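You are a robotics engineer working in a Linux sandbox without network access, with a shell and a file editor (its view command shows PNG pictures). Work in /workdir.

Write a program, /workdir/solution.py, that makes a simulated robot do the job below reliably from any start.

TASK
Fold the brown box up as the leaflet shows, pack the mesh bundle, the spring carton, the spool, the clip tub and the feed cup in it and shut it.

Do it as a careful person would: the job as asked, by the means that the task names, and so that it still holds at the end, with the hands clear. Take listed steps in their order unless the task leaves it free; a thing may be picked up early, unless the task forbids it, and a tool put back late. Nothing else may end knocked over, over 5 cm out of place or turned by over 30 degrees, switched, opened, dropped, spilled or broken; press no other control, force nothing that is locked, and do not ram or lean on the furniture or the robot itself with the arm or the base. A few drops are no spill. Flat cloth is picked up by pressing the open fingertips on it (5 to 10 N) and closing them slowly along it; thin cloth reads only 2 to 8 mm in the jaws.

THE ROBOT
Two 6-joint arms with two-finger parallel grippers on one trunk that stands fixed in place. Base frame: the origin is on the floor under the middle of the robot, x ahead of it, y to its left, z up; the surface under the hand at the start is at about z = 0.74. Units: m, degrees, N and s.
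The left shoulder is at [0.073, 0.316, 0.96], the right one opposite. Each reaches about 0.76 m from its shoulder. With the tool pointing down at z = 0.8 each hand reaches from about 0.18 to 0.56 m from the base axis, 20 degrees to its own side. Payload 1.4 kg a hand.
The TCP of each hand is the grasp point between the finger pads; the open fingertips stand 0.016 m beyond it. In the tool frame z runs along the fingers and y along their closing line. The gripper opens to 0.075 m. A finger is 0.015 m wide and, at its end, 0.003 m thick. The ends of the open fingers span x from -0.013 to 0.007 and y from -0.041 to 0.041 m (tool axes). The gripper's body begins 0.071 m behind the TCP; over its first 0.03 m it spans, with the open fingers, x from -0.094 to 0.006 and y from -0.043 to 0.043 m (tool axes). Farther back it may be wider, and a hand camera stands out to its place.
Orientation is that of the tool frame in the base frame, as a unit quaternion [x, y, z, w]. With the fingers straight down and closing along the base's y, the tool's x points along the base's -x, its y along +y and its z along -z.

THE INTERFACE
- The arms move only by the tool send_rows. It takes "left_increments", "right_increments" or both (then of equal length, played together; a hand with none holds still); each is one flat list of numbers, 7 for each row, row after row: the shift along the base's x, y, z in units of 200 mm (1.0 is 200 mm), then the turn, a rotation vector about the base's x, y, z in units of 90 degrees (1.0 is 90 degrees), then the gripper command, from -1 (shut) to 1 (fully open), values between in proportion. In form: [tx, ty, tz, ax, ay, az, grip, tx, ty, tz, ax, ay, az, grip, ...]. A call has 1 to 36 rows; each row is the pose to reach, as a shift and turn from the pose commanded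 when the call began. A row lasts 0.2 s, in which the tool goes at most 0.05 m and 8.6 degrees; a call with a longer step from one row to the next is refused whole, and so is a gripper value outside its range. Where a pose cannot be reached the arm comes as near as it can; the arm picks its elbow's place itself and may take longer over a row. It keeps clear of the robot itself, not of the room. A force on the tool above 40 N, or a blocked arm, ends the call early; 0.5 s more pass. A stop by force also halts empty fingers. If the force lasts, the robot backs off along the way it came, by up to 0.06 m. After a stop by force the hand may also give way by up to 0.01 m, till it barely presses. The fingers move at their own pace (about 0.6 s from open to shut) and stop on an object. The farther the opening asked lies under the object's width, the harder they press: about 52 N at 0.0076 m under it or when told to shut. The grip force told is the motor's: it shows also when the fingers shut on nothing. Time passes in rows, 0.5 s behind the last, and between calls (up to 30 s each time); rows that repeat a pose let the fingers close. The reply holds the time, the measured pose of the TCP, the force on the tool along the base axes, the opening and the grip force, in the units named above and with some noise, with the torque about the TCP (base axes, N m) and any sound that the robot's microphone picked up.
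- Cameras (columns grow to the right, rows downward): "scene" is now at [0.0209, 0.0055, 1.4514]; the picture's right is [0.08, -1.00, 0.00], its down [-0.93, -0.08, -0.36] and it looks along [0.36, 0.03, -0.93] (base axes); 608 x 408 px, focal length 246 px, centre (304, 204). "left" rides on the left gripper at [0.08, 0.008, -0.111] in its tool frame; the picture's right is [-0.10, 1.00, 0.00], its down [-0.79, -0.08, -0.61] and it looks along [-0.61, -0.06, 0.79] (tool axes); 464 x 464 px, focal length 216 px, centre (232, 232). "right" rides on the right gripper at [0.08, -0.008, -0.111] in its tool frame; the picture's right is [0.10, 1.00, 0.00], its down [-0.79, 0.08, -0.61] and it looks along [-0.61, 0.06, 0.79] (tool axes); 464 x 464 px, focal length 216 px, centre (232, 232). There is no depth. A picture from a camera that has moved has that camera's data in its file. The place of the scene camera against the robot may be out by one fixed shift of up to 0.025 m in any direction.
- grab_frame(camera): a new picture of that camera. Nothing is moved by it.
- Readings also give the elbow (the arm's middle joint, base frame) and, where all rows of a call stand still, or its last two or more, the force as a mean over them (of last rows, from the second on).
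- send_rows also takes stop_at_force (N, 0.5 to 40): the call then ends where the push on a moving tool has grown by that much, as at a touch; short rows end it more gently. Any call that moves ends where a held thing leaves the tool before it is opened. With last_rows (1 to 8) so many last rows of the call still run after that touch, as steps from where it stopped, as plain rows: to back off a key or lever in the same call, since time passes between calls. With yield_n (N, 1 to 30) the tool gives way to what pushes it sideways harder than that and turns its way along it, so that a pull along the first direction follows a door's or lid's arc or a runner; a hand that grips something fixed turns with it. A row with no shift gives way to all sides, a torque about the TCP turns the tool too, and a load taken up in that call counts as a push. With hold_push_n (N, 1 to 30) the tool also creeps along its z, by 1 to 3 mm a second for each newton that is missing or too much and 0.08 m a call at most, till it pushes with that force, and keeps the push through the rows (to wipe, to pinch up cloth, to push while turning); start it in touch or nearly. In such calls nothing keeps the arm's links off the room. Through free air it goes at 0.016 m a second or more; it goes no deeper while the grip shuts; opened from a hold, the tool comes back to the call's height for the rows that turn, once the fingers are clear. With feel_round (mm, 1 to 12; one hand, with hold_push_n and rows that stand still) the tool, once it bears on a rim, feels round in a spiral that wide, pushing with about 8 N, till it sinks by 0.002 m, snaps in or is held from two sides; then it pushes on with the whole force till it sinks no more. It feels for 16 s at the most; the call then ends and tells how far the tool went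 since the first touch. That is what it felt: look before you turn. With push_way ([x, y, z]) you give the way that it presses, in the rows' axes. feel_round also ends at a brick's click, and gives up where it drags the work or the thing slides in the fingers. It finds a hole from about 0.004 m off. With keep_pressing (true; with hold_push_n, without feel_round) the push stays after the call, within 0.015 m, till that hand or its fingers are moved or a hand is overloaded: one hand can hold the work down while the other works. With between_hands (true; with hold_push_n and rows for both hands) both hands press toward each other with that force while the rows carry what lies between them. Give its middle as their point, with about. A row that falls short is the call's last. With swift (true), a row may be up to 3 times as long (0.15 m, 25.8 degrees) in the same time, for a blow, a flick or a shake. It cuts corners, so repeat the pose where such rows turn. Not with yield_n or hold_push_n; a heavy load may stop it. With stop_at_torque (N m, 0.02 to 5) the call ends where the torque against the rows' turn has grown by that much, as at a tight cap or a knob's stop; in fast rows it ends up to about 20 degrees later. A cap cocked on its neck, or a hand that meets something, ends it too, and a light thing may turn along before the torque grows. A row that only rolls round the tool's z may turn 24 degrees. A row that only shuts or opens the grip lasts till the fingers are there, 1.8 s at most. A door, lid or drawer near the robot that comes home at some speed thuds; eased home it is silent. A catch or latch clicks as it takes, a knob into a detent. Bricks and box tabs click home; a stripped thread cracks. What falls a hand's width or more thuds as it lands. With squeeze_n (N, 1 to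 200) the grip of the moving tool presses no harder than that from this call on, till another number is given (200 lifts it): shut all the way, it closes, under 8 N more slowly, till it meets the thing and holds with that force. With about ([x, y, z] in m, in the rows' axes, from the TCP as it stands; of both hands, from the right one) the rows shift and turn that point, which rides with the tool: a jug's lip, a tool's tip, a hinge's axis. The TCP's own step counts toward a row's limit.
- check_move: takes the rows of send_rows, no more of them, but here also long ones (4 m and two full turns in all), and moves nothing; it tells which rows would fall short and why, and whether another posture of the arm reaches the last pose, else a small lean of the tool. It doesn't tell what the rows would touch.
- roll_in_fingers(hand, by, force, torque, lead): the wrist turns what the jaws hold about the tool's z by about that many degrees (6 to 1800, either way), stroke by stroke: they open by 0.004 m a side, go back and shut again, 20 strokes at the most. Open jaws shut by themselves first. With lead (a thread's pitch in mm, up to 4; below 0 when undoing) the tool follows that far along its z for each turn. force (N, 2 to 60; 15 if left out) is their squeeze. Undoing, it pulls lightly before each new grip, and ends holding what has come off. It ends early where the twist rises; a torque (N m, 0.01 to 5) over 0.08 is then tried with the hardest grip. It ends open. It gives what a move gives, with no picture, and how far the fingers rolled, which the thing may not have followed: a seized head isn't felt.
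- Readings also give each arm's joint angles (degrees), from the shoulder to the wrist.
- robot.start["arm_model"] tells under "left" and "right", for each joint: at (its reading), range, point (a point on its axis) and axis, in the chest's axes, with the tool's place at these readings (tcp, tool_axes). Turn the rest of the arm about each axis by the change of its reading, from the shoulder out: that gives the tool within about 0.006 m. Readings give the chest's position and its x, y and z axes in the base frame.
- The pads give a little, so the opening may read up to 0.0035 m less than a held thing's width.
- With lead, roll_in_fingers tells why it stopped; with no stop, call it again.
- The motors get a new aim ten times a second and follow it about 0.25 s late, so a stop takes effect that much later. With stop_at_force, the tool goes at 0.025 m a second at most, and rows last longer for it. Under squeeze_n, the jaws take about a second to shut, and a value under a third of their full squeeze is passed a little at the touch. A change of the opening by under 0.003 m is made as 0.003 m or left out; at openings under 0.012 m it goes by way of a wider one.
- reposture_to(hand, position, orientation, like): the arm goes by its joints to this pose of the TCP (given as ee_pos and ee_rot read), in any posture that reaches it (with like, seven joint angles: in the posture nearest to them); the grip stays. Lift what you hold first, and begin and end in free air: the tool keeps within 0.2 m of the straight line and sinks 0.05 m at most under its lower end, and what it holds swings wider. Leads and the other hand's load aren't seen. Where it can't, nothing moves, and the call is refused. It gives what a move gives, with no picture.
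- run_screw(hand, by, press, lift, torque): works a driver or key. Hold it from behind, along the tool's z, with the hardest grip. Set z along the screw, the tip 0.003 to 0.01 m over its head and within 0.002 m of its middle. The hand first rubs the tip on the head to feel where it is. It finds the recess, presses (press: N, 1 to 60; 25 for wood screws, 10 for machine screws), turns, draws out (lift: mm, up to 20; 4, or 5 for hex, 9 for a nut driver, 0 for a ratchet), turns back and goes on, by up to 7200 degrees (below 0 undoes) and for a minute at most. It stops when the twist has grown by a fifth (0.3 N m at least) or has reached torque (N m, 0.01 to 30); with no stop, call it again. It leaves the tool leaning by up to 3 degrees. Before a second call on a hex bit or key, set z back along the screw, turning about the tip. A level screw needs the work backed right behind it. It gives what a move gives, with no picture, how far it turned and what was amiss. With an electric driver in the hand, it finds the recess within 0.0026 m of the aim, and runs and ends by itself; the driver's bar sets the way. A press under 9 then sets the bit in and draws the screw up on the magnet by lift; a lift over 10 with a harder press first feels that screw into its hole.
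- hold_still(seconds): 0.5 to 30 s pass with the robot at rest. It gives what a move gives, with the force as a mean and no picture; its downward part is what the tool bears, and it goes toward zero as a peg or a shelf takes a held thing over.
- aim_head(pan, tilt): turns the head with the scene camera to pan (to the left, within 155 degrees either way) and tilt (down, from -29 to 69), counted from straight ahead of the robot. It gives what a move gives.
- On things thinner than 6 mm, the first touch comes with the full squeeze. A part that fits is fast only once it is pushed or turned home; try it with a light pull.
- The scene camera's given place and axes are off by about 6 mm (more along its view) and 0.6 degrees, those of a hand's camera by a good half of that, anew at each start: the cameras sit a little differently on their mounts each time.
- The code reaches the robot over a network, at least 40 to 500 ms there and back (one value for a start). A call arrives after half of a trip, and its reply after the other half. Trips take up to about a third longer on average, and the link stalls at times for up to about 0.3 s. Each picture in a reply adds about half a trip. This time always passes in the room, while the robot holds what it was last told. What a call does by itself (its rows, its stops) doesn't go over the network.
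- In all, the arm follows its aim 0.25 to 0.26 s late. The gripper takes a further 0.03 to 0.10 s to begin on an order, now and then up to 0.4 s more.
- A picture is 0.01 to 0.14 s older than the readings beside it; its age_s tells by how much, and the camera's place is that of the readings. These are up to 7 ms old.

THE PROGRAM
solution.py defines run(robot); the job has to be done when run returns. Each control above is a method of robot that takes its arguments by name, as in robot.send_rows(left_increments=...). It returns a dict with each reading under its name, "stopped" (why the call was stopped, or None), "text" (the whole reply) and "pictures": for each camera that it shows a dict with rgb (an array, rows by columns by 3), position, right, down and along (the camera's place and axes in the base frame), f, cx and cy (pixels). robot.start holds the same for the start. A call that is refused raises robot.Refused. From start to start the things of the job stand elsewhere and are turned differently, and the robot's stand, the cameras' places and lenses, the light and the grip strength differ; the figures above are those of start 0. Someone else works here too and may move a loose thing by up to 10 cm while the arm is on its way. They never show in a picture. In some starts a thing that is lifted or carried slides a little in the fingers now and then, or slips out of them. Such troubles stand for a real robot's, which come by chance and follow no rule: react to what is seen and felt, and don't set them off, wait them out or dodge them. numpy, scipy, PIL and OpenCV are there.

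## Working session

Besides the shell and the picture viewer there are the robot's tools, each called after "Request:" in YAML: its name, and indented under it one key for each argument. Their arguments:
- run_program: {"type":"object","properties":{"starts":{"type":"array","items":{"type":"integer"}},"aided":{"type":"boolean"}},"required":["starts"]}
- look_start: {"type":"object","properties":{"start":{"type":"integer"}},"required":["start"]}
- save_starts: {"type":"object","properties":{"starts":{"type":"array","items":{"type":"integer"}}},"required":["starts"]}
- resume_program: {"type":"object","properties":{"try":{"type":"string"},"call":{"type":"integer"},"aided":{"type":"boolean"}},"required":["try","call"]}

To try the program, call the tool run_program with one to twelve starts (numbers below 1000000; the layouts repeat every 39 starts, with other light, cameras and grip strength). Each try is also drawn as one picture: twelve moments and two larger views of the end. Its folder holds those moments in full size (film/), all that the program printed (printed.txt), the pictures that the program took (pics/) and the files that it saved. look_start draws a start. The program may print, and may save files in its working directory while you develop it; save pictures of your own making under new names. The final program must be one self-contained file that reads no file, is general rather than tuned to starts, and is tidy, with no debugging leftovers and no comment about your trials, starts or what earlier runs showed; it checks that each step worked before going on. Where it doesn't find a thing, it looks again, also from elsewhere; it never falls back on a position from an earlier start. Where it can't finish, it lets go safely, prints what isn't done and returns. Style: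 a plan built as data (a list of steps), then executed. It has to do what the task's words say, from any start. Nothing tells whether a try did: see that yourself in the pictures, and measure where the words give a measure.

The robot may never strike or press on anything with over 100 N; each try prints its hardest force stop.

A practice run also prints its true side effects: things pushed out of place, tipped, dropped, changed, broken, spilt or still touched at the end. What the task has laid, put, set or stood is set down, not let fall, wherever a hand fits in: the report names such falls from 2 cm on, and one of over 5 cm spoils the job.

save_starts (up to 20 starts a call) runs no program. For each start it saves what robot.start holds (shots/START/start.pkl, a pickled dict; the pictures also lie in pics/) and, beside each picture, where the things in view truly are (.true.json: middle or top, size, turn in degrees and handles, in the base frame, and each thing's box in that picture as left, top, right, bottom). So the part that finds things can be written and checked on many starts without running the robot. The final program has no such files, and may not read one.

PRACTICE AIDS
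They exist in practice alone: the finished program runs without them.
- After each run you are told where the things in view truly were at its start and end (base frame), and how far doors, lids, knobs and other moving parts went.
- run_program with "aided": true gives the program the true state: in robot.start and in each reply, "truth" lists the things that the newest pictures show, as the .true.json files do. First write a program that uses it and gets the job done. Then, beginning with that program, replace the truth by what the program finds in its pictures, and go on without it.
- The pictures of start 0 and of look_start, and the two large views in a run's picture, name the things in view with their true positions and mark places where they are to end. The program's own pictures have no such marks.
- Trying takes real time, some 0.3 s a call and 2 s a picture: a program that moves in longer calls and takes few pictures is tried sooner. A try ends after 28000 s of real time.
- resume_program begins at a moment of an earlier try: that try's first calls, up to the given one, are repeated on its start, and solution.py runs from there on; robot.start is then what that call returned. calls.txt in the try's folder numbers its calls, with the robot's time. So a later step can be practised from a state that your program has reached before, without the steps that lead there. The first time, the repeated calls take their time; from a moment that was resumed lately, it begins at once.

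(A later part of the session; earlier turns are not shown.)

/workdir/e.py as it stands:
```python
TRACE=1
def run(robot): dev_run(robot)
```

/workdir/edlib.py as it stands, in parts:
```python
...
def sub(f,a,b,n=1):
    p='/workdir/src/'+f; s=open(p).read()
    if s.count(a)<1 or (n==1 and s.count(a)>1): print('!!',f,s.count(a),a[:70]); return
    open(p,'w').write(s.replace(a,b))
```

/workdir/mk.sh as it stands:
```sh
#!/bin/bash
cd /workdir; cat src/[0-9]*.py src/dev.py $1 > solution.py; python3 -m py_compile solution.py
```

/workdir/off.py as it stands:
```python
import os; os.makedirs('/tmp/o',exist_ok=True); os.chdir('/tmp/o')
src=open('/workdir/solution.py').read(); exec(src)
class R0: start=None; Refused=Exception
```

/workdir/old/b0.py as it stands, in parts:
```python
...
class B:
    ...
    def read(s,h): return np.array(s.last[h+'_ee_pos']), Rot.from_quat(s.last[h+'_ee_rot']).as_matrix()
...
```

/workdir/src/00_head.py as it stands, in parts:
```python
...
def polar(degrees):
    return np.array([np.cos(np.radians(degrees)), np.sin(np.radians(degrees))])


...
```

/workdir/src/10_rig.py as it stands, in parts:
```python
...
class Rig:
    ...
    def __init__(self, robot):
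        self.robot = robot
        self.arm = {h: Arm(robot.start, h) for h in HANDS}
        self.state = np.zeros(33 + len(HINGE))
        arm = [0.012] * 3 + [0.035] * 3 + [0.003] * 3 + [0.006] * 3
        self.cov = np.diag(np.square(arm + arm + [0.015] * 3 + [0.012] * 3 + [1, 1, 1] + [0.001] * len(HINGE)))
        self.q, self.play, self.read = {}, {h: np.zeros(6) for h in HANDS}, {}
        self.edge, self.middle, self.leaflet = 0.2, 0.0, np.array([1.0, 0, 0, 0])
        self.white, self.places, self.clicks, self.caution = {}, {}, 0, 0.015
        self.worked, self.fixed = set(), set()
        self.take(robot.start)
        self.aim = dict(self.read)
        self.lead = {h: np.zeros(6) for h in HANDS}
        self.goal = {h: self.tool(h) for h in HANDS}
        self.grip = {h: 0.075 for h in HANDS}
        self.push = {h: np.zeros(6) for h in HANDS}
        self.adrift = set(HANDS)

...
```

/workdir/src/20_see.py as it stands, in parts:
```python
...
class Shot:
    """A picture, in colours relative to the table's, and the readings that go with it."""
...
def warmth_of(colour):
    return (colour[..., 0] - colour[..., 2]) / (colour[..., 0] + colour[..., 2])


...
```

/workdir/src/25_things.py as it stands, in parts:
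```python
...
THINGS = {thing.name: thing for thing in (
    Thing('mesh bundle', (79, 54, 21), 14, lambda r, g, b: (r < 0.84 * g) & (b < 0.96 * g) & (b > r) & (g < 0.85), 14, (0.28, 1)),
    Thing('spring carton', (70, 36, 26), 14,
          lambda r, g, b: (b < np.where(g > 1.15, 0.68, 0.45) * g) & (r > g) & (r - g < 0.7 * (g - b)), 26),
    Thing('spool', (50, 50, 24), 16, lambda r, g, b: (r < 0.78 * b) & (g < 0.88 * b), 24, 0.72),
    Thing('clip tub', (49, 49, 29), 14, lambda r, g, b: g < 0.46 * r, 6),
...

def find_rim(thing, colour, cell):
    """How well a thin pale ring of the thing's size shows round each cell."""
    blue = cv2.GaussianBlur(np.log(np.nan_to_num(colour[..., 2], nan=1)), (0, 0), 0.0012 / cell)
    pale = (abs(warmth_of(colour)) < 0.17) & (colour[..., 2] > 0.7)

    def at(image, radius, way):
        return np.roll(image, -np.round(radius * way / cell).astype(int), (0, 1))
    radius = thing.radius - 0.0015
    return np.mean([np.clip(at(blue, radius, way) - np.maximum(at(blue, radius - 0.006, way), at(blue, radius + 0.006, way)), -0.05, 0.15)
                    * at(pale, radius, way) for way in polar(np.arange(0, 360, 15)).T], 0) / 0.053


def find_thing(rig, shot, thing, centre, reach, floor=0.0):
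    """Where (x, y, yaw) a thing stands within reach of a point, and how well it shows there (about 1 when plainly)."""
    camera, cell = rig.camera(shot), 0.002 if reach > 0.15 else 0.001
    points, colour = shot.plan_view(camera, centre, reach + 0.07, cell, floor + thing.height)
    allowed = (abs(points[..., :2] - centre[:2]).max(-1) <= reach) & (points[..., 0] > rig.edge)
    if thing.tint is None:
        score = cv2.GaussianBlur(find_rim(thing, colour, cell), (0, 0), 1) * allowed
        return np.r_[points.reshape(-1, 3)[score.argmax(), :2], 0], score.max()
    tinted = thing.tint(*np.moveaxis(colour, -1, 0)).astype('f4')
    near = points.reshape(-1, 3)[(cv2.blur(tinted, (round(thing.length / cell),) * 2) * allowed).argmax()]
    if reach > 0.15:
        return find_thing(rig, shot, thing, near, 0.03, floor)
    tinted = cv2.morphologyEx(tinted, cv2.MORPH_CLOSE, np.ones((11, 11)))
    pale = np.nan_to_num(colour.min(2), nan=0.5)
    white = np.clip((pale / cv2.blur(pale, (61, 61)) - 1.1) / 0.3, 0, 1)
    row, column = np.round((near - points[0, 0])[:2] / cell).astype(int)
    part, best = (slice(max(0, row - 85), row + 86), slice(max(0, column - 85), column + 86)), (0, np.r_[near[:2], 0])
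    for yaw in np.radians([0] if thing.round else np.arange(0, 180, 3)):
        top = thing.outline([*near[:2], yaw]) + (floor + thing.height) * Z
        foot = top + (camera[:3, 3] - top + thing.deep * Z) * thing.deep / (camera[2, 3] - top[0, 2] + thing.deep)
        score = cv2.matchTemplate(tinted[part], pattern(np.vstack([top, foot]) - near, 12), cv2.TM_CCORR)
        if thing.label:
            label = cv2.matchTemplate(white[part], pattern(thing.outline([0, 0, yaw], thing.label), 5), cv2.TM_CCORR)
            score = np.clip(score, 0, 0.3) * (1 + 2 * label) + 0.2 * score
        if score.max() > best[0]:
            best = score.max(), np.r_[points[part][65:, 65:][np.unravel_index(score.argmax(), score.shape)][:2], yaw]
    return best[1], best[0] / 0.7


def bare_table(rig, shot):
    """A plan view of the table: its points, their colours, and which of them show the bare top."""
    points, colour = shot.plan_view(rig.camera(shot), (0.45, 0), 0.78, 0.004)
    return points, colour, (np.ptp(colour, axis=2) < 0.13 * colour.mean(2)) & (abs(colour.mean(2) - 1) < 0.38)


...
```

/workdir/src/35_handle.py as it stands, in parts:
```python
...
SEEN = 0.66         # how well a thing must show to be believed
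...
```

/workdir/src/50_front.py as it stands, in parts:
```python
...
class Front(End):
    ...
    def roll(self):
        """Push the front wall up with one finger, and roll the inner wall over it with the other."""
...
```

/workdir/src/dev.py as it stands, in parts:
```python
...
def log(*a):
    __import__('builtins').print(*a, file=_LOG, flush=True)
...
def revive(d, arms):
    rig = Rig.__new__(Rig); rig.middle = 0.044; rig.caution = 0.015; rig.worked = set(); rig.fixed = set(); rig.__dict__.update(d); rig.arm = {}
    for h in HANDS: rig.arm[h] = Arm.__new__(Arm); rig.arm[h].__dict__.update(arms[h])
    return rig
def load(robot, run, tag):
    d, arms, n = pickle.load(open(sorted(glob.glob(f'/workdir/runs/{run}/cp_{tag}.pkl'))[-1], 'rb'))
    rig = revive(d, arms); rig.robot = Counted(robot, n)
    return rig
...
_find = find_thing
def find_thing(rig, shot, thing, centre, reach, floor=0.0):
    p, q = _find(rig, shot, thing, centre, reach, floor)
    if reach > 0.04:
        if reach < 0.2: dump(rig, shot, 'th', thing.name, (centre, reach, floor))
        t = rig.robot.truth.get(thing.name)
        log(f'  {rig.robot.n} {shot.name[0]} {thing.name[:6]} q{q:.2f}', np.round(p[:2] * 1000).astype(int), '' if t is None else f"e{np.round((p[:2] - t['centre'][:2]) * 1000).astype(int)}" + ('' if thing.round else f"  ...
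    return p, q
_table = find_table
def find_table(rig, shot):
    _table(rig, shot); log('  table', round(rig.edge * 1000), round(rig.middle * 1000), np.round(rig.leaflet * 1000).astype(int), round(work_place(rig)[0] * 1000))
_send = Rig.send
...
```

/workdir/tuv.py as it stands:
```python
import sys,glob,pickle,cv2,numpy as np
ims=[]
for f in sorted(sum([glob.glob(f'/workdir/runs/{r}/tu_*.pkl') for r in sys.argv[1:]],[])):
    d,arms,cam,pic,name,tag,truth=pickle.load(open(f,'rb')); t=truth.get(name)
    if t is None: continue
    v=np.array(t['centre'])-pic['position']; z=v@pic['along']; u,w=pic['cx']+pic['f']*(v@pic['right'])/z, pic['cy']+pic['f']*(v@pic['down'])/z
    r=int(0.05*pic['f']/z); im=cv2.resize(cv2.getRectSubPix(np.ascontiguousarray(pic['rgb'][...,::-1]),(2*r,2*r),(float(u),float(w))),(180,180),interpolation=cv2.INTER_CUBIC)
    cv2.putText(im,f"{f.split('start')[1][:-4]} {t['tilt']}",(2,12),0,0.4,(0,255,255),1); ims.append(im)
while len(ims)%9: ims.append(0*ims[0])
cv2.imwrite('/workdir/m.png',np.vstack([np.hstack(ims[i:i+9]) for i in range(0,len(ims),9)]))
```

Request:
run_program:
  starts: [1,2,3,4,6,7,8,11]
  aided: true

```text
start 1: the program ran to its end; ended at 250 s after 112 calls; force stops 0; side effects: sp clips was dropped, not set down; sp wire was dropped, not set down; spool was let fall 6 cm into its place; clip tub was let fall 9 cm into its place; picture: runs/145_start1/film.png
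truly, at the start (base frame, m): brown box middle [0.415, 0.15, 0.741], turned 178.0 degrees; mesh bundle middle [0.348, 0.585, 0.75], turned -149.0 degrees; brown box inside top [0.415, 0.148, 0.743], turned 178.0 degrees; spring carton middle [0.326, -0.288, 0.753], turned 168.0 degrees; spool middle [0.384, 0.412, 0.752], turned 147.0 degrees; clip tub middle [0.543, 0.544, 0.754], turned -57.0 degrees; feed cup middle [0.507, -0.275, 0.755], turned 118.0 degrees; brown box right front ear middle [0.305, 0.263, 0.741], turned to -0.0 degrees (shut 90.0, open 0.0); brown box inner wall middle [0.419, 0.307, 0.741], turned to 0.0 degrees (shut 90.0, open 0.0); brown box wall top middle [0.419, 0.283, 0.741], turned to -0.0 degrees (shut 90.0, open 0.0); brown box lid flap middle [0.406, -0.16, 0.741], turned to 0.0 degrees (shut 90.0, open 0.0); brown box front wall middle [0.418, 0.258, 0.741], turned to -0.0 degrees (shut 90.0, open 0.0); brown box right side middle [0.302, 0.153, 0.741], turned to 0.0 degrees (shut 90.0, open 0.0); brown box right lid wing middle [0.306, -0.062, 0.741], turned to 0.0 degrees (shut 90.0, open 0.0); brown box left front ear middle [0.531, 0.257, 0.741], turned to -0.0 degrees (shut 90.0, open 0.0); brown box lid middle [0.409, -0.062, 0.741], turned to 0.0 degrees (shut 90.0, open 0.0)
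truly, at the end (base frame, m): brown box middle [0.415, 0.15, 0.741], turned 178.0 degrees; mesh bundle middle [0.348, 0.585, 0.75], turned -149.0 degrees; brown box inside top [0.415, 0.148, 0.743], turned 178.0 degrees; spring carton middle [0.446, -0.385, 0.775], turned 150.0 degrees; spool middle [0.571, 0.363, 0.765], turned 64.0 degrees; clip tub middle [0.628, 0.496, 0.754], turned 41.0 degrees; feed cup middle [0.591, -0.399, 0.755], turned 171.0 degrees; brown box lid flap middle [0.406, -0.16, 0.741], turned to 0.0 degrees (shut 90.0, open 0.0); brown box left lid wing middle [0.513, -0.067, 0.741], turned to 0.0 degrees (shut 90.0, open 0.0); brown box right front ear middle [0.305, 0.263, 0.741], turned to -0.0 degrees (shut 90.0, open 0.0); brown box lid middle [0.409, -0.062, 0.741], turned to 0.0 degrees (shut 90.0, open 0.0); brown box inner wall middle [0.419, 0.307, 0.741], turned to 0.0 degrees (shut 90.0, open 0.0); brown box wall top middle [0.419, 0.283, 0.741], turned to -0.0 degrees (shut 90.0, open 0.0); brown box front wall middle [0.418, 0.258, 0.741], turned to -0.0 degrees (shut 90.0, open 0.0); brown box right lid wing middle [0.306, -0.062, 0.741], turned to 0.0 degrees (shut 90.0, open 0.0); brown box right side middle [0.302, 0.153, 0.741], turned to 0.0 degrees (shut 90.0, open 0.0)
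truly, parts that move: brown box right front ear turns from 90 (shut) to 0 (open) degrees: -0 at the start, -0 to -0 on the way, -0 at the end; brown box inner wall turns from 90 (shut) to 0 (open) degrees: 0 at the start, 0 to 0 on the way, 0 at the end; brown box wall top turns from 90 (shut) to 0 (open) degrees: -0 at the start, -0 to -0 on the way, -0 at the end; brown box lid flap turns from 90 (shut) to 0 (open) degrees: 0 at the start, 0 to 0 on the way, 0 at the end; brown box front wall turns from 90 (shut) to 0 (open) degrees: -0 at the start, -0 to -0 on the way, -0 at the end; brown box right side turns from 90 (shut) to 0 (open) degrees: 0 at the start, 0 to 0 on the way, 0 at the end; brown box right lid wing turns from 90 (shut) to 0 (open) degrees: 0 at the start, 0 to 0 on the way, 0 at the end; brown box left front ear turns from 90 (shut) to 0 (open) degrees: -0 at the start, -0 to -0 on the way, -0 at the end

start 2: the program ran to its end; ended at 253 s after 113 calls; force stops 0; side effects: sp springs was dropped, not set down; sp cup was dropped, not set down; spring carton was let fall 9 cm into its place; feed cup was let fall 6 cm into its place; picture: runs/145_start2/film.png
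truly, at the start (base frame, m): brown box middle [0.376, 0.065, 0.741], turned 159.0 degrees; mesh bundle middle [0.334, 0.344, 0.75], turned 167.0 degrees; brown box inside top [0.375, 0.063, 0.743], turned 159.0 degrees; spring carton middle [0.305, -0.32, 0.753], turned 103.0 degrees; spool middle [0.509, 0.331, 0.752], turned -83.0 degrees; clip tub middle [0.543, 0.184, 0.754], turned 6.0 degrees; feed cup middle [0.504, -0.233, 0.755], turned 66.0 degrees; brown box right front ear middle [0.309, 0.208, 0.741], turned to -0.0 degrees (shut 90.0, open 0.0); brown box right back ear middle [0.232, 0.004, 0.741], turned to 0.0 degrees (shut 90.0, open 0.0); brown box front wall middle [0.414, 0.166, 0.741], turned to -0.0 degrees (shut 90.0, open 0.0); brown box back wall middle [0.337, -0.037, 0.741], turned to -0.0 degrees (shut 90.0, open 0.0); brown box wall top middle [0.423, 0.189, 0.741], turned to -0.0 degrees (shut 90.0, open 0.0); brown box right lid wing middle [0.203, -0.099, 0.741], turned to 0.0 degrees (shut 90.0, open 0.0); brown box inner wall middle [0.431, 0.212, 0.741], turned to 0.0 degrees (shut 90.0, open 0.0); brown box lid middle [0.301, -0.133, 0.741], turned to 0.0 degrees (shut 90.0, open 0.0); brown box right side middle [0.27, 0.105, 0.741], turned to 0.0 degrees (shut 90.0, open 0.0)
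truly, at the end (base frame, m): brown box middle [0.378, 0.064, 0.742], turned 158.0 degrees; mesh bundle middle [0.334, 0.344, 0.75], turned 167.0 degrees; brown box inside top [0.377, 0.062, 0.743], turned 158.0 degrees; spring carton middle [0.493, -0.235, 0.753], turned -10.0 degrees; spool middle [0.557, 0.397, 0.765], turned -65.0 degrees; clip tub middle [0.598, 0.184, 0.754], turned -81.0 degrees; feed cup middle [0.613, -0.468, 0.755], turned 131.0 degrees; brown box left lid wing middle [0.395, -0.173, 0.742], turned to -0.1 degrees (shut 90.0, open 0.0); brown box left back ear middle [0.443, -0.078, 0.742], turned to 0.0 degrees (shut 90.0, open 0.0); brown box lid middle [0.3, -0.133, 0.742], turned to -0.0 degrees (shut 90.0, open 0.0); brown box lid flap middle [0.264, -0.224, 0.742], turned to -0.0 degrees (shut 90.0, open 0.0); brown box back wall middle [0.338, -0.037, 0.742], turned to 0.0 degrees (shut 90.0, open 0.0); brown box left side middle [0.483, 0.022, 0.742], turned to 0.1 degrees (shut 90.0, open 0.0); box leaflet middle [0.698, -0.067, 0.873], turned -90.0 degrees; brown box right lid wing middle [0.203, -0.097, 0.742], turned to 0.0 degrees (shut 90.0, open 0.0); brown box right back ear middle [0.233, 0.005, 0.742], turned to 0.0 degrees (shut 90.0, open 0.0)
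truly, parts that move: brown box right front ear turns from 90 (shut) to 0 (open) degrees: -0 at the start, -0 to -0 on the way, 0 at the end; brown box right back ear turns from 90 (shut) to 0 (open) degrees: 0 at the start, 0 to 0 on the way, 0 at the end; brown box front wall turns from 90 (shut) to 0 (open) degrees: -0 at the start, -0 to -0 on the way, 0 at the end; brown box back wall turns from 90 (shut) to 0 (open) degrees: -0 at the start, -0 to -0 on the way, 0 at the end; brown box wall top turns from 90 (shut) to 0 (open) degrees: -0 at the start, -0 to -0 on the way, -0 at the end; brown box right lid wing turns from 90 (shut) to 0 (open) degrees: 0 at the start, 0 to 0 on the way, 0 at the end; brown box inner wall turns from 90 (shut) to 0 (open) degrees: 0 at the start, 0 to 0 on the way, -0 at the end; brown box lid turns from 90 (shut) to 0 (open) degrees: 0 at the start, 0 to 0 on the way, -0 at the end

start 3: the program ran to its end; ended at 240 s after 98 calls; force stops 0; side effects: sp wire is still touched; picture: runs/145_start3/film.png
truly, at the start (base frame, m): brown box middle [0.312, -0.078, 0.741], turned 159.0 degrees; mesh bundle middle [0.281, 0.224, 0.75], turned -156.0 degrees; brown box inside top [0.312, -0.08, 0.743], turned 159.0 degrees; spring carton middle [0.246, -0.516, 0.753], turned 37.0 degrees; spool middle [0.555, 0.329, 0.752], turned -146.0 degrees; clip tub middle [0.38, 0.2, 0.754], turned 22.0 degrees; feed cup middle [0.443, -0.47, 0.755], turned 98.0 degrees; brown box left back ear middle [0.379, -0.219, 0.741], turned to 0.0 degrees (shut 90.0, open 0.0); brown box inner wall middle [0.369, 0.069, 0.741], turned to 0.0 degrees (shut 90.0, open 0.0); brown box back wall middle [0.273, -0.179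, 0.741], turned to -0.0 degrees (shut 90.0, open 0.0); brown box right front ear middle [0.247, 0.066, 0.741], turned to -0.0 degrees (shut 90.0, open 0.0); brown box wall top middle [0.36, 0.046, 0.741], turned to -0.0 degrees (shut 90.0, open 0.0); brown box front wall middle [0.351, 0.023, 0.741], turned to -0.0 degrees (shut 90.0, open 0.0); brown box left side middle [0.418, -0.119, 0.741], turned to 0.0 degrees (shut 90.0, open 0.0); brown box left lid wing middle [0.332, -0.315, 0.741], turned to 0.0 degrees (shut 90.0, open 0.0); brown box lid middle [0.236, -0.275, 0.741], turned to 0.0 degrees (shut 90.0, open 0.0)
truly, at the end (base frame, m): brown box middle [0.312, -0.078, 0.741], turned 159.0 degrees; mesh bundle middle [0.281, 0.224, 0.75], turned -156.0 degrees; brown box inside top [0.312, -0.08, 0.743], turned 159.0 degrees; spring carton middle [0.246, -0.516, 0.753], turned 37.0 degrees; spool middle [0.226, 0.363, 1.06], turned -35.0 degrees; clip tub middle [0.45, 0.141, 0.754], turned 81.0 degrees; feed cup middle [0.618, -0.452, 0.755], turned -83.0 degrees; brown box lid flap middle [0.2, -0.367, 0.741], turned to 0.0 degrees (shut 90.0, open 0.0); brown box lid middle [0.236, -0.275, 0.741], turned to 0.0 degrees (shut 90.0, open 0.0); brown box left lid wing middle [0.332, -0.315, 0.741], turned to 0.0 degrees (shut 90.0, open 0.0); brown box back wall middle [0.273, -0.179, 0.741], turned to -0.0 degrees (shut 90.0, open 0.0); brown box left back ear middle [0.379, -0.219, 0.741], turned to 0.0 degrees (shut 90.0, open 0.0); brown box right front ear middle [0.247, 0.066, 0.741], turned to -0.0 degrees (shut 90.0, open 0.0)
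truly, parts that move: brown box left back ear turns from 90 (shut) to 0 (open) degrees: 0 at the start, 0 to 0 on the way, 0 at the end; brown box inner wall turns from 90 (shut) to 0 (open) degrees: 0 at the start, 0 to 0 on the way, 0 at the end; brown box back wall turns from 90 (shut) to 0 (open) degrees: -0 at the start, -0 to -0 on the way, -0 at the end; brown box right front ear turns from 90 (shut) to 0 (open) degrees: -0 at the start, -0 to -0 on the way, -0 at the end; brown box wall top turns from 90 (shut) to 0 (open) degrees: -0 at the start, -0 to -0 on the way, -0 at the end; brown box front wall turns from 90 (shut) to 0 (open) degrees: -0 at the start, -0 to -0 on the way, -0 at the end; brown box left side turns from 90 (shut) to 0 (open) degrees: 0 at the start, 0 to 0 on the way, 0 at the end; brown box left lid wing turns from 90 (shut) to 0 (open) degrees: 0 at the start, 0 to 0 on the way, 0 at the end

start 4: the program ran to its end; ended at 208 s after 93 calls; force stops 1, the hardest at 43 N; side effects: sp springs was dropped, not set down; spring carton was let fall 9 cm into its place; picture: runs/145_start4/film.png
truly, at the start (base frame, m): brown box middle [0.286, -0.059, 0.741], turned -4.0 degrees; mesh bundle middle [0.301, 0.34, 0.75], turned 115.0 degrees; brown box inside top [0.286, -0.058, 0.743], turned -4.0 degrees; spring carton middle [0.361, -0.518, 0.753], turned 166.0 degrees; spool middle [0.393, 0.386, 0.752], turned -105.0 degrees; clip tub middle [0.451, 0.272, 0.754], turned -94.0 degrees; feed cup middle [0.415, -0.327, 0.755], turned 109.0 degrees; brown box lid middle [0.302, 0.151, 0.741], turned to 0.0 degrees (shut 90.0, open 0.0); brown box right lid wing middle [0.405, 0.146, 0.741],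 turned to 0.0 degrees (shut 90.0, open 0.0); brown box lid flap middle [0.309, 0.25, 0.741], turned to 0.0 degrees (shut 90.0, open 0.0); brown box back wall middle [0.294, 0.049, 0.741], turned to -0.0 degrees (shut 90.0, open 0.0); brown box left lid wing middle [0.199, 0.162, 0.741], turned to 0.0 degrees (shut 90.0, open 0.0); brown box right back ear middle [0.406, 0.039, 0.741], turned to 0.0 degrees (shut 90.0, open 0.0); brown box front wall middle [0.278, -0.167, 0.741], turned to -0.0 degrees (shut 90.0, open 0.0); brown box wall top middle [0.276, -0.192, 0.741], turned to -0.0 degrees (shut 90.0, open 0.0); brown box right front ear middle [0.39, -0.178, 0.741], turned to -0.0 degrees (shut 90.0, open 0.0)
truly, at the end (base frame, m): brown box middle [0.286, -0.059, 0.741], turned -4.0 degrees; mesh bundle middle [0.301, 0.34, 0.75], turned 115.0 degrees; brown box inside top [0.286, -0.058, 0.743], turned -4.0 degrees; spring carton middle [0.578, -0.389, 0.76], turned -91.0 degrees; spool middle [0.446, 0.281, 0.752], turned -151.0 degrees; clip tub middle [0.555, 0.418, 0.763], turned -76.0 degrees; feed cup middle [0.455, -0.254, 0.755], turned 112.0 degrees; brown box inner wall middle [0.274, -0.217, 0.741], turned to -0.0 degrees (shut 90.0, open 0.0); brown box lid flap middle [0.309, 0.25, 0.742], turned to 0.1 degrees (shut 90.0, open 0.0); brown box wall top middle [0.276, -0.192, 0.741], turned to -0.0 degrees (shut 90.0, open 0.0); brown box front wall middle [0.278, -0.167, 0.741], turned to 0.0 degrees (shut 90.0, open 0.0); brown box left lid wing middle [0.199, 0.162, 0.742], turned to 0.1 degrees (shut 90.0, open 0.0); brown box right front ear middle [0.39, -0.178, 0.742], turned to 0.0 degrees (shut 90.0, open 0.0); brown box lid middle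 [0.302, 0.151, 0.741], turned to -0.0 degrees (shut 90.0, open 0.0); brown box right lid wing middle [0.405, 0.146, 0.742], turned to 0.1 degrees (shut 90.0, open 0.0)
truly, parts that move: brown box lid turns from 90 (shut) to 0 (open) degrees: 0 at the start, 0 to 0 on the way, -0 at the end; brown box right lid wing turns from 90 (shut) to 0 (open) degrees: 0 at the start, 0 to 0.1 on the way, 0.1 at the end; brown box lid flap turns from 90 (shut) to 0 (open) degrees: 0 at the start, 0 to 0.1 on the way, 0.1 at the end; brown box back wall turns from 90 (shut) to 0 (open) degrees: -0 at the start, -0 to -0 on the way, -0 at the end; brown box left lid wing turns from 90 (shut) to 0 (open) degrees: 0 at the start, 0 to 0.1 on the way, 0.1 at the end; brown box right back ear turns from 90 (shut) to 0 (open) degrees: 0 at the start, 0 to 0 on the way, 0 at the end; brown box front wall turns from 90 (shut) to 0 (open) degrees: -0 at the start, -0 to -0 on the way, 0 at the end; brown box wall top turns from 90 (shut) to 0 (open) degrees: -0 at the start, -0 to -0 on the way, -0 at the end

start 6: the program ran to its end; ended at 266 s after 114 calls; force stops 1, the hardest at 40 N; side effects: sp springs was dropped, not set down; sp cup was dropped, not set down; spring carton was let fall 8 cm into its place; feed cup was let fall 6 cm into its place; picture: runs/145_start6/film.png
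truly, at the start (base frame, m): brown box middle [0.41, -0.126, 0.741], turned 6.0 degrees; mesh bundle middle [0.549, 0.241, 0.75], turned -141.0 degrees; brown box inside top [0.409, -0.124, 0.743], turned 6.0 degrees; spring carton middle [0.318, -0.37, 0.753], turned 62.0 degrees; spool middle [0.388, 0.398, 0.752], turned -174.0 degrees; clip tub middle [0.522, 0.416, 0.754], turned 120.0 degrees; feed cup middle [0.505, -0.459, 0.755], turned 76.0 degrees; brown box left side middle [0.297, -0.138, 0.741], turned to 0.0 degrees (shut 90.0, open 0.0); brown box left front ear middle [0.309, -0.247, 0.741], turned to -0.0 degrees (shut 90.0, open 0.0); brown box left back ear middle [0.286, -0.03, 0.741], turned to 0.0 degrees (shut 90.0, open 0.0); brown box front wall middle [0.421, -0.234, 0.741], turned to -0.0 degrees (shut 90.0, open 0.0); brown box wall top middle [0.423, -0.258, 0.741], turned to -0.0 degrees (shut 90.0, open 0.0); brown box inner wall middle [0.426, -0.283, 0.741], turned to 0.0 degrees (shut 90.0, open 0.0); brown box back wall middle [0.399, -0.018, 0.741], turned to -0.0 degrees (shut 90.0, open 0.0); brown box left lid wing middle [0.285, 0.076, 0.741], turned to 0.0 degrees (shut 90.0, open 0.0); brown box right side middle [0.522, -0.114, 0.741], turned to 0.0 degrees (shut 90.0, open 0.0)
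truly, at the end (base frame, m): brown box middle [0.411, -0.126, 0.741], turned 6.0 degrees; mesh bundle middle [0.549, 0.241, 0.75], turned -141.0 degrees; brown box inside top [0.411, -0.124, 0.743], turned 6.0 degrees; spring carton middle [0.51, -0.212, 0.756], turned 177.0 degrees; spool middle [0.452, 0.414, 0.752], turned -4.0 degrees; clip tub middle [0.62, 0.45, 0.754], turned -116.0 degrees; brown box right front ear middle [0.535, -0.223, 0.742], turned to 0.0 degrees (shut 90.0, open 0.0); brown box front wall middle [0.423, -0.233, 0.742], turned to 0.0 degrees (shut 90.0, open 0.0); brown box wall top middle [0.425, -0.258, 0.742], turned to 0.0 degrees (shut 90.0, open 0.0); brown box inner wall middle [0.428, -0.282, 0.742], turned to -0.0 degrees (shut 90.0, open 0.0); brown box right side middle [0.524, -0.114, 0.742], turned to 0.0 degrees (shut 90.0, open 0.0); brown box left front ear middle [0.311, -0.247, 0.742], turned to 0.0 degrees (shut 90.0, open 0.0); brown box right back ear middle [0.512, -0.007, 0.742], turned to 0.0 degrees (shut 90.0, open 0.0); brown box left side middle [0.299, -0.137, 0.742], turned to 0.0 degrees (shut 90.0, open 0.0); brown box back wall middle [0.4, -0.018, 0.741], turned to 0.0 degrees (shut 90.0, open 0.0); brown box left back ear middle [0.288, -0.03, 0.742], turned to 0.1 degrees (shut 90.0, open 0.0)
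truly, parts that move: brown box left side turns from 90 (shut) to 0 (open) degrees: 0 at the start, 0 to 0 on the way, 0 at the end; brown box left front ear turns from 90 (shut) to 0 (open) degrees: -0 at the start, -0 to -0 on the way, 0 at the end; brown box left back ear turns from 90 (shut) to 0 (open) degrees: 0 at the start, 0 to 0.1 on the way, 0.1 at the end; brown box front wall turns from 90 (shut) to 0 (open) degrees: -0 at the start, -0 to -0 on the way, 0 at the end; brown box wall top turns from 90 (shut) to 0 (open) degrees: -0 at the start, -0 to -0 on the way, 0 at the end; brown box inner wall turns from 90 (shut) to 0 (open) degrees: 0 at the start, 0 to 0 on the way, -0 at the end; brown box back wall turns from 90 (shut) to 0 (open) degrees: -0 at the start, -0 to -0 on the way, 0 at the end; brown box left lid wing turns from 90 (shut) to 0 (open) degrees: 0 at the start, 0 to 0 on the way, 0 at the end

start 7: the program ran to its end; ended at 257 s after 107 calls; force stops 0; side effects: sp clips was dropped, not set down; sp wire was dropped, not set down; spool was let fall 7 cm into its place; clip tub was let fall 6 cm into its place; picture: runs/145_start7/film.png
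truly, at the start (base frame, m): brown box middle [0.392, -0.021, 0.741], turned -20.0 degrees; mesh bundle middle [0.294, 0.39, 0.75], turned -126.0 degrees; brown box inside top [0.393, -0.019, 0.743], turned -20.0 degrees; spring carton middle [0.383, -0.302, 0.753], turned -139.0 degrees; spool middle [0.591, 0.452, 0.752], turned -41.0 degrees; clip tub middle [0.619, 0.325, 0.754], turned -68.0 degrees; feed cup middle [0.502, -0.314, 0.755], turned 7.0 degrees; brown box left lid wing middle [0.367, 0.216, 0.741], turned to 0.0 degrees (shut 90.0, open 0.0); brown box left back ear middle [0.322, 0.119, 0.741], turned to 0.0 degrees (shut 90.0, open 0.0); brown box lid middle [0.463, 0.178, 0.741], turned to 0.0 degrees (shut 90.0, open 0.0); brown box back wall middle [0.429, 0.081, 0.741], turned to -0.0 degrees (shut 90.0, open 0.0); brown box lid flap middle [0.496, 0.271, 0.741], turned to 0.0 degrees (shut 90.0, open 0.0); brown box left front ear middle [0.249, -0.087, 0.741], turned to -0.0 degrees (shut 90.0, open 0.0); brown box front wall middle [0.356, -0.123, 0.741], turned to -0.0 degrees (shut 90.0, open 0.0); brown box wall top middle [0.347, -0.146, 0.741], turned to -0.0 degrees (shut 90.0, open 0.0); brown box inner wall middle [0.339, -0.169, 0.741], turned to 0.0 degrees (shut 90.0, open 0.0)
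truly, at the end (base frame, m): brown box middle [0.394, -0.022, 0.742], turned -20.0 degrees; mesh bundle middle [0.294, 0.39, 0.75], turned -126.0 degrees; brown box inside top [0.394, -0.02, 0.743], turned -20.0 degrees; spring carton middle [0.459, -0.41, 0.775], turned 64.0 degrees; spool middle [0.614, 0.464, 0.752], turned 73.0 degrees; clip tub middle [0.587, 0.254, 0.765], turned -161.0 degrees; feed cup middle [0.579, -0.4, 0.76], turned 63.0 degrees; brown box right front ear middle [0.463, -0.164, 0.742], turned to 0.0 degrees (shut 90.0, open 0.0); brown box inner wall middle [0.341, -0.171, 0.741], turned to -0.0 degrees (shut 90.0, open 0.0); brown box wall top middle [0.349, -0.148, 0.742], turned to -0.0 degrees (shut 90.0, open 0.0); brown box front wall middle [0.358, -0.124, 0.742], turned to 0.0 degrees (shut 90.0, open 0.0); brown box right side middle [0.5, -0.06, 0.742], turned to 0.0 degrees (shut 90.0, open 0.0); brown box left lid wing middle [0.368, 0.214, 0.742], turned to 0.1 degrees (shut 90.0, open 0.0); brown box left back ear middle [0.323, 0.117, 0.742], turned to 0.0 degrees (shut 90.0, open 0.0); brown box left front ear middle [0.25, -0.088, 0.742], turned to 0.0 degrees (shut 90.0, open 0.0); brown box lid flap middle [0.497, 0.27, 0.742], turned to 0.1 degrees (shut 90.0, open 0.0)
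truly, parts that move: brown box left lid wing turns from 90 (shut) to 0 (open) degrees: 0 at the start, 0 to 0.1 on the way, 0.1 at the end; brown box left back ear turns from 90 (shut) to 0 (open) degrees: 0 at the start, 0 to 0 on the way, 0 at the end; brown box lid turns from 90 (shut) to 0 (open) degrees: 0 at the start, 0 to 0 on the way, 0 at the end; brown box back wall turns from 90 (shut) to 0 (open) degrees: -0 at the start, -0 to -0 on the way, -0 at the end; brown box lid flap turns from 90 (shut) to 0 (open) degrees: 0 at the start, 0 to 0.1 on the way, 0.1 at the end; brown box left front ear turns from 90 (shut) to 0 (open) degrees: -0 at the start, -0 to -0 on the way, 0 at the end; brown box front wall turns from 90 (shut) to 0 (open) degrees: -0 at the start, -0 to -0 on the way, 0 at the end; brown box wall top turns from 90 (shut) to 0 (open) degrees: -0 at the start, -0 to -0 on the way, -0 at the end

start 8: the program ran to its end; ended at 223 s after 102 calls; force stops 1, the hardest at 42 N; side effects: sp springs was dropped, not set down; sp cup was dropped, not set down; spring carton was let fall 7 cm into its place; feed cup was let fall 8 cm into its place; picture: runs/145_start8/film.png
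truly, at the start (base frame, m): brown box middle [0.378, 0.003, 0.742], turned 159.0 degrees; mesh bundle middle [0.244, 0.248, 0.75], turned -26.0 degrees; brown box inside top [0.378, 0.001, 0.743], turned 159.0 degrees; spring carton middle [0.222, -0.375, 0.753], turned -138.0 degrees; spool middle [0.315, 0.365, 0.752], turned 48.0 degrees; clip tub middle [0.412, 0.221, 0.754], turned 55.0 degrees; feed cup middle [0.368, -0.49, 0.755], turned -31.0 degrees; brown box lid middle [0.303, -0.194, 0.741], turned to 0.0 degrees (shut 90.0, open 0.0); brown box left lid wing middle [0.398, -0.234, 0.742], turned to 0.0 degrees (shut 90.0, open 0.0); brown box back wall middle [0.339, -0.098, 0.742], turned to -0.0 degrees (shut 90.0, open 0.0); brown box left back ear middle [0.445, -0.138, 0.742], turned to 0.0 degrees (shut 90.0, open 0.0); brown box lid flap middle [0.267, -0.286, 0.742], turned to 0.0 degrees (shut 90.0, open 0.0); brown box right lid wing middle [0.205, -0.16, 0.741], turned to 0.0 degrees (shut 90.0, open 0.0); brown box right back ear middle [0.234, -0.057, 0.742], turned to 0.0 degrees (shut 90.0, open 0.0); brown box right front ear middle [0.312, 0.146, 0.741], turned to 0.0 degrees (shut 90.0, open 0.0); brown box right side middle [0.273, 0.043, 0.742], turned to 0.0 degrees (shut 90.0, open 0.0)
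truly, at the end (base frame, m): 
truly, parts that move: brown box lid turns from 90 (shut) to 0 (open) degrees: 0 at the start, 0 to 0 on the way, -0 at the end; brown box left lid wing turns from 90 (shut) to 0 (open) degrees: 0 at the start, 0 to 0 on the way, 0 at the end; brown box back wall turns from 90 (shut) to 0 (open) degrees: -0 at the start, -0 to -0 on the way, -0 at the end; brown box left back ear turns from 90 (shut) to 0 (open) degrees: 0 at the start, 0 to 0 on the way, 0 at the end; brown box lid flap turns from 90 (shut) to 0 (open) degrees: 0 at the start, 0 to 0 on the way, 0 at the end; brown box right lid wing turns from 90 (shut) to 0 (open) degrees: 0 at the start, 0 to 0 on the way, 0 at the end; brown box right back ear turns from 90 (shut) to 0 (open) degrees: 0 at the start, 0 to 0 on the way, 0 at the end; brown box right front ear turns from 90 (shut) to 0 (open) degrees: 0 at the start, 0 to 0 on the way, 0 at the end

start 11: the program ran to its end; ended at 108 s after 52 calls; force stops 0; side effects: sp clips is still touched; picture: runs/145_start11/film.png
truly, at the start (base frame, m): brown box middle [0.377, 0.0, 0.741], turned 152.0 degrees; mesh bundle middle [0.327, 0.333, 0.75], turned -59.0 degrees; brown box inside top [0.376, -0.002, 0.743], turned 152.0 degrees; spring carton middle [0.393, -0.487, 0.753], turned 41.0 degrees; spool middle [0.519, 0.219, 0.752], turned 97.0 degrees; clip tub middle [0.355, 0.229, 0.754], turned 56.0 degrees; feed cup middle [0.314, -0.369, 0.755], turned 80.0 degrees; brown box right front ear middle [0.33, 0.151, 0.741], turned to -0.0 degrees (shut 90.0, open 0.0); brown box left lid wing middle [0.366, -0.238, 0.741], turned to 0.0 degrees (shut 90.0, open 0.0);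 brown box lid middle [0.277, -0.186, 0.741], turned to 0.0 degrees (shut 90.0, open 0.0); brown box left back ear middle [0.425, -0.149, 0.741], turned to 0.0 degrees (shut 90.0, open 0.0); brown box right side middle [0.278, 0.054, 0.741], turned to 0.0 degrees (shut 90.0, open 0.0); brown box back wall middle [0.326, -0.095, 0.741], turned to -0.0 degrees (shut 90.0, open 0.0); brown box front wall middle [0.429, 0.095, 0.741], turned to -0.0 degrees (shut 90.0, open 0.0); brown box wall top middle [0.44, 0.117, 0.741], turned to -0.0 degrees (shut 90.0, open 0.0); brown box inner wall middle [0.452, 0.138, 0.741], turned to 0.0 degrees (shut 90.0, open 0.0)
truly, at the end (base frame, m): brown box middle [0.377, 0.0, 0.741], turned 152.0 degrees; mesh bundle middle [0.327, 0.333, 0.75], turned -59.0 degrees; brown box inside top [0.376, -0.002, 0.743], turned 152.0 degrees; spring carton middle [0.393, -0.487, 0.753], turned 41.0 degrees; spool middle [0.519, 0.219, 0.752], turned 97.0 degrees; clip tub middle [0.561, 0.36, 0.851], turned 65.0 degrees; feed cup middle [0.314, -0.369, 0.755], turned 80.0 degrees; brown box inner wall middle [0.452, 0.138, 0.741], turned to 0.0 degrees (shut 90.0, open 0.0); brown box wall top middle [0.44, 0.117, 0.741], turned to -0.0 degrees (shut 90.0, open 0.0); brown box front wall middle [0.429, 0.095, 0.741], turned to -0.0 degrees (shut 90.0, open 0.0); brown box right front ear middle [0.33, 0.151, 0.741], turned to -0.0 degrees (shut 90.0, open 0.0); brown box lid flap middle [0.23, -0.273, 0.741], turned to 0.0 degrees (shut 90.0, open 0.0); brown box left front ear middle [0.529, 0.043, 0.741], turned to -0.0 degrees (shut 90.0, open 0.0); brown box left lid wing middle [0.366, -0.238, 0.741], turned to 0.0 degrees (shut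 90.0, open 0.0); brown box lid middle [0.277, -0.186, 0.741], turned to 0.0 degrees (shut 90.0, open 0.0); brown box right lid wing middle [0.184, -0.139, 0.741], turned to 0.0 degrees (shut 90.0, open 0.0)
truly, parts that move: brown box right front ear turns from 90 (shut) to 0 (open) degrees: -0 at the start, -0 to -0 on the way, -0 at the end; brown box left lid wing turns from 90 (shut) to 0 (open) degrees: 0 at the start, 0 to 0 on the way, 0 at the end; brown box lid turns from 90 (shut) to 0 (open) degrees: 0 at the start, 0 to 0 on the way, 0 at the end; brown box left back ear turns from 90 (shut) to 0 (open) degrees: 0 at the start, 0 to 0 on the way, 0 at the end; brown box right side turns from 90 (shut) to 0 (open) degrees: 0 at the start, 0 to 0 on the way, 0 at the end; brown box back wall turns from 90 (shut) to 0 (open) degrees: -0 at the start, -0 to -0 on the way, -0 at the end; brown box front wall turns from 90 (shut) to 0 (open) degrees: -0 at the start, -0 to -0 on the way, -0 at the end; brown box wall top turns from 90 (shut) to 0 (open) degrees: -0 at the start, -0 to -0 on the way, -0 at the end
```

```bash
cd /workdir; sed -i 's/(180,180)/(150,150)/; s/%9/%12/; s/i+9\]/i+12]/; s/len(ims),9)/len(ims),12)/' tuv.py; python3 tuv.py '145_*'; for s in 3 8 11; do tail -n 4 runs/145_start$s/log.txt | cut -c1-160; done
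```

```text
  File "solution.py", line 424, in after_stop
    raise Failed(stopped)
<run_path>.Failed: stopped in row 9 (left hand): the arm was blocked; the commanded pose is now the measured one

NDS); rig.look('scene'); t = rig.robot.truth[name]; log('  TRUE', name, t['centre'], t['yaw'], t['tilt'])
                                              ~~~~~~~~~~~~~~~^^^^^^
KeyError: 'spring carton'

<run_path>.Failed: leant on something

   ! 51 send_rows ['the left wrist leant on something, up to 4 N'] | None
   ! 52 send_rows ['the left wrist leant on something, up to 5 N'] | None
```

View /workdir/m.png

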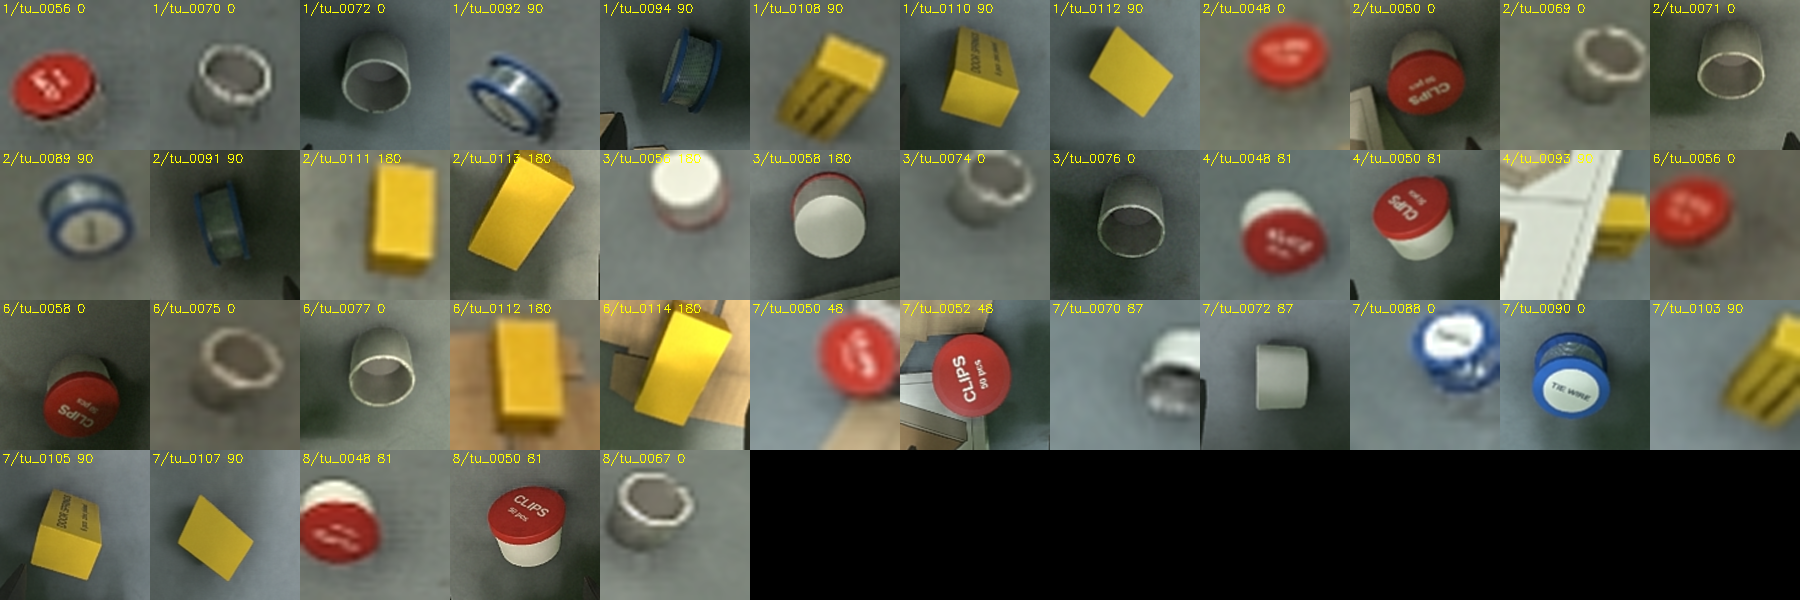

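```bash
cd /workdir; cp -r src old/src_141; cat edlib.py; python3 - <<'E'
exec(open('/workdir/edlib.py').read())
sub('25_things.py', '''def find_rim(thing, colour, cell):
    """How well a thin pale ring of the thing's size shows round each cell."""
    blue = cv2.GaussianBlur(np.log(np.nan_to_num(colour[..., 2], nan=1)), (0, 0), 0.0012 / cell)
    pale = (abs(warmth_of(colour)) < 0.17) & (colour[..., 2] > 0.7)

    def at(image, radius, way):
        return np.roll(image, -np.round(radius * way / cell).astype(int), (0, 1))
    radius = thing.radius - 0.0015
    return np.mean([np.clip(at(blue, radius, way) - np.maximum(at(blue, radius - 0.006, way), at(blue, radius + 0.006, way)), -0.05, 0.15)
                    * at(pale, radius, way) for way in polar(np.arange(0, 360, 15)).T], 0) / 0.053


def find_thing(rig, shot, thing, centre, reach, floor=0.0):
    """Where (x, y, yaw) a thing stands within reach of a point, and how well it shows there (about 1 when plainly)."""
''', '''def find_rim(thing, colour, cell, filled):
    """How well a thin pale ring of the thing's size shows round each cell, or, if filled, a pale disc."""
    blue = cv2.GaussianBlur(np.log(np.nan_to_num(colour[..., 2], nan=1)), (0, 0), 0.0012 / cell)
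    pale = (abs(warmth_of(colour)) < 0.17) & (colour[..., 2] > 0.7)
    radius = thing.radius - (0.0065 if filled else 0.0015)

    def at(image, radius, way):
        return np.roll(image, -np.round(radius * way / cell).astype(int), (0, 1))

    def contrast(way):
        if filled:
            return np.clip(np.minimum(at(blue, radius, way), blue) - at(blue, radius + 0.008, way), -0.2, 0.2) / 0.2 * at(pale, radius, way)
        beside = np.maximum(at(blue, radius - 0.006, way), at(blue, radius + 0.006, way))
        return np.clip(at(blue, radius, way) - beside, -0.05, 0.15) / 0.053 * at(pale, radius, way)
    return np.mean([contrast(way) for way in polar(np.arange(0, 360, 15)).T], 0)


def match_thing(rig, shot, thing, centre, reach, floor, upside_down):
''')
sub('25_things.py', '''    if thing.tint is None:
        score = cv2.GaussianBlur(find_rim(thing, colour, cell), (0, 0), 1) * allowed
''', '''    if thing.tint is None or upside_down:
        score = cv2.GaussianBlur(find_rim(thing, colour, cell, upside_down), (0, 0), 1) * allowed
''')
sub('25_things.py', "        return find_thing(rig, shot, thing, near, 0.03, floor)", "        return match_thing(rig, shot, thing, near, 0.03, floor, False)")
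sub('25_things.py', '''def bare_table(''', '''def find_thing(rig, shot, thing, centre, reach, floor=0.0):
    """Where (x, y, yaw) a thing stands within reach of a point, and how well it shows there (about 1 when plainly).
    A round thing that has been dropped may show its pale underside."""
    place, shows = match_thing(rig, shot, thing, centre, reach, floor, False)
    if shows < SEEN and thing.round and thing.name in rig.dropped:
        return match_thing(rig, shot, thing, centre, reach, floor, True)
    return place, shows


def bare_table(''')
sub('10_rig.py', "self.worked, self.fixed = set(), set()", "self.worked, self.fixed, self.dropped = set(), set(), set()")
sub('dev.py', "rig.fixed = set();", "rig.fixed = set(); rig.dropped = set();")
E
printf "TRACE=1\ndef run(robot): dev_run(robot)\n" > e.py; ./mk.sh e.py
cat > /tmp/ud.py <<'E'
import sys, builtins, json
exec(open('/workdir/off.py').read()); P=builtins.print
from PIL import Image
tub=THINGS['clip tub']
for f in ['145_start3/tu_0056.pkl','145_start3/tu_0058.pkl']:
    d,arms,cam,pic,name,tag,truth=pickle.load(open('/workdir/runs/'+f,'rb')); rig=revive(d,arms); sh=Shot(rig,cam,pic); c=np.array(truth[name]['centre'])
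    for centre,reach in ((np.array([.45,0]),.6),(c,.13)):
        p,q=match_thing(rig,sh,tub,centre,reach,0,True); P(f,cam,reach,round(q,2),np.round((p[:2]-c[:2])*1000), 'upright',round(match_thing(rig,sh,tub,centre,reach,0,False)[1],2))
# false positives: tub upright
import random; random.seed(1)
fs=sorted(glob.glob('/workdir/runs/139_*/th_*.pkl')); random.shuffle(fs)
out={}
for f in fs[:60]:
    d,arms,cam,pic,name,args,truth=pickle.load(open(f,'rb')); rig=revive(d,arms); sh=Shot(rig,cam,pic)
    for n in ('clip tub','feed cup','spool'):
        p,q=match_thing(rig,sh,THINGS[n],args[0],.13,args[2],True)
        near=min([(np.linalg.norm(np.array(t['centre'][:2])-p[:2]),k) for k,t in truth.items() if k in THINGS] or [(1,'')])
        out.setdefault((n,near[1] if near[0]<.04 else '-'),[]).append(q)
for k,v in sorted(out.items()): P(k,len(v),np.round(max(v),2))
out={}
for f in sorted(glob.glob('/workdir/runs/139_*/ob_*.pkl'))[::7]:
    d,arms,cam,pic,loose,start,truth=pickle.load(open(f,'rb'))
    if cam!='scene' or not d['places']: continue
    rig=revive(d,arms); sh=Shot(rig,cam,pic)
    for n in ('clip tub','feed cup'):
        p,q=match_thing(rig,sh,THINGS[n],np.array([.45,rig.middle]),.6,0,True)
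        near=min([(np.linalg.norm(np.array(t['centre'][:2])-p[:2]),k) for k,t in truth.items() if k in THINGS] or [(1,'')])
        out.setdefault((n,near[1] if near[0]<.04 else '-'),[]).append(q)
for k,v in sorted(out.items()): P('scene',k,len(v),np.round(max(v),2))
E
time python3 /tmp/ud.py
```

```text
import sys
def sub(f,a,b,n=1):
    p='/workdir/src/'+f; s=open(p).read()
    if s.count(a)<1 or (n==1 and s.count(a)>1): print('!!',f,s.count(a),a[:70]); return
    open(p,'w').write(s.replace(a,b))
145_start3/tu_0056.pkl scene 0.6 1.0 [16. -1.] upright 0.0
145_start3/tu_0056.pkl scene 0.13 1.0 [16. -1.] upright 0.0
145_start3/tu_0058.pkl left 0.6 0.95 [12.  1.] upright 0.0
145_start3/tu_0058.pkl left 0.13 1.0 [12.  2.] upright 0.0
('clip tub', '-') 22 0.64
('clip tub', 'clip tub') 1 0.28
('clip tub', 'feed cup') 7 0.78
('clip tub', 'mesh bundle') 11 0.56
('clip tub', 'spool') 19 0.72
('feed cup', '-') 12 0.74
('feed cup', 'clip tub') 1 0.29
('feed cup', 'feed cup') 3 0.49
('feed cup', 'mesh bundle') 14 0.75
('feed cup', 'spool') 29 0.98
('feed cup', 'spring carton') 1 0.46
('spool', '-') 18 0.64
('spool', 'clip tub') 1 0.28
('spool', 'feed cup') 7 0.79
('spool', 'mesh bundle') 14 0.56
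('spool', 'spool') 20 0.76
scene ('clip tub', '-') 10 0.71
scene ('clip tub', 'spool') 10 0.93
scene ('feed cup', '-') 5 0.9
scene ('feed cup', 'spool') 15 0.94
real	0m9.387s
user	0m7.:00s
sys	0m1.818s
```

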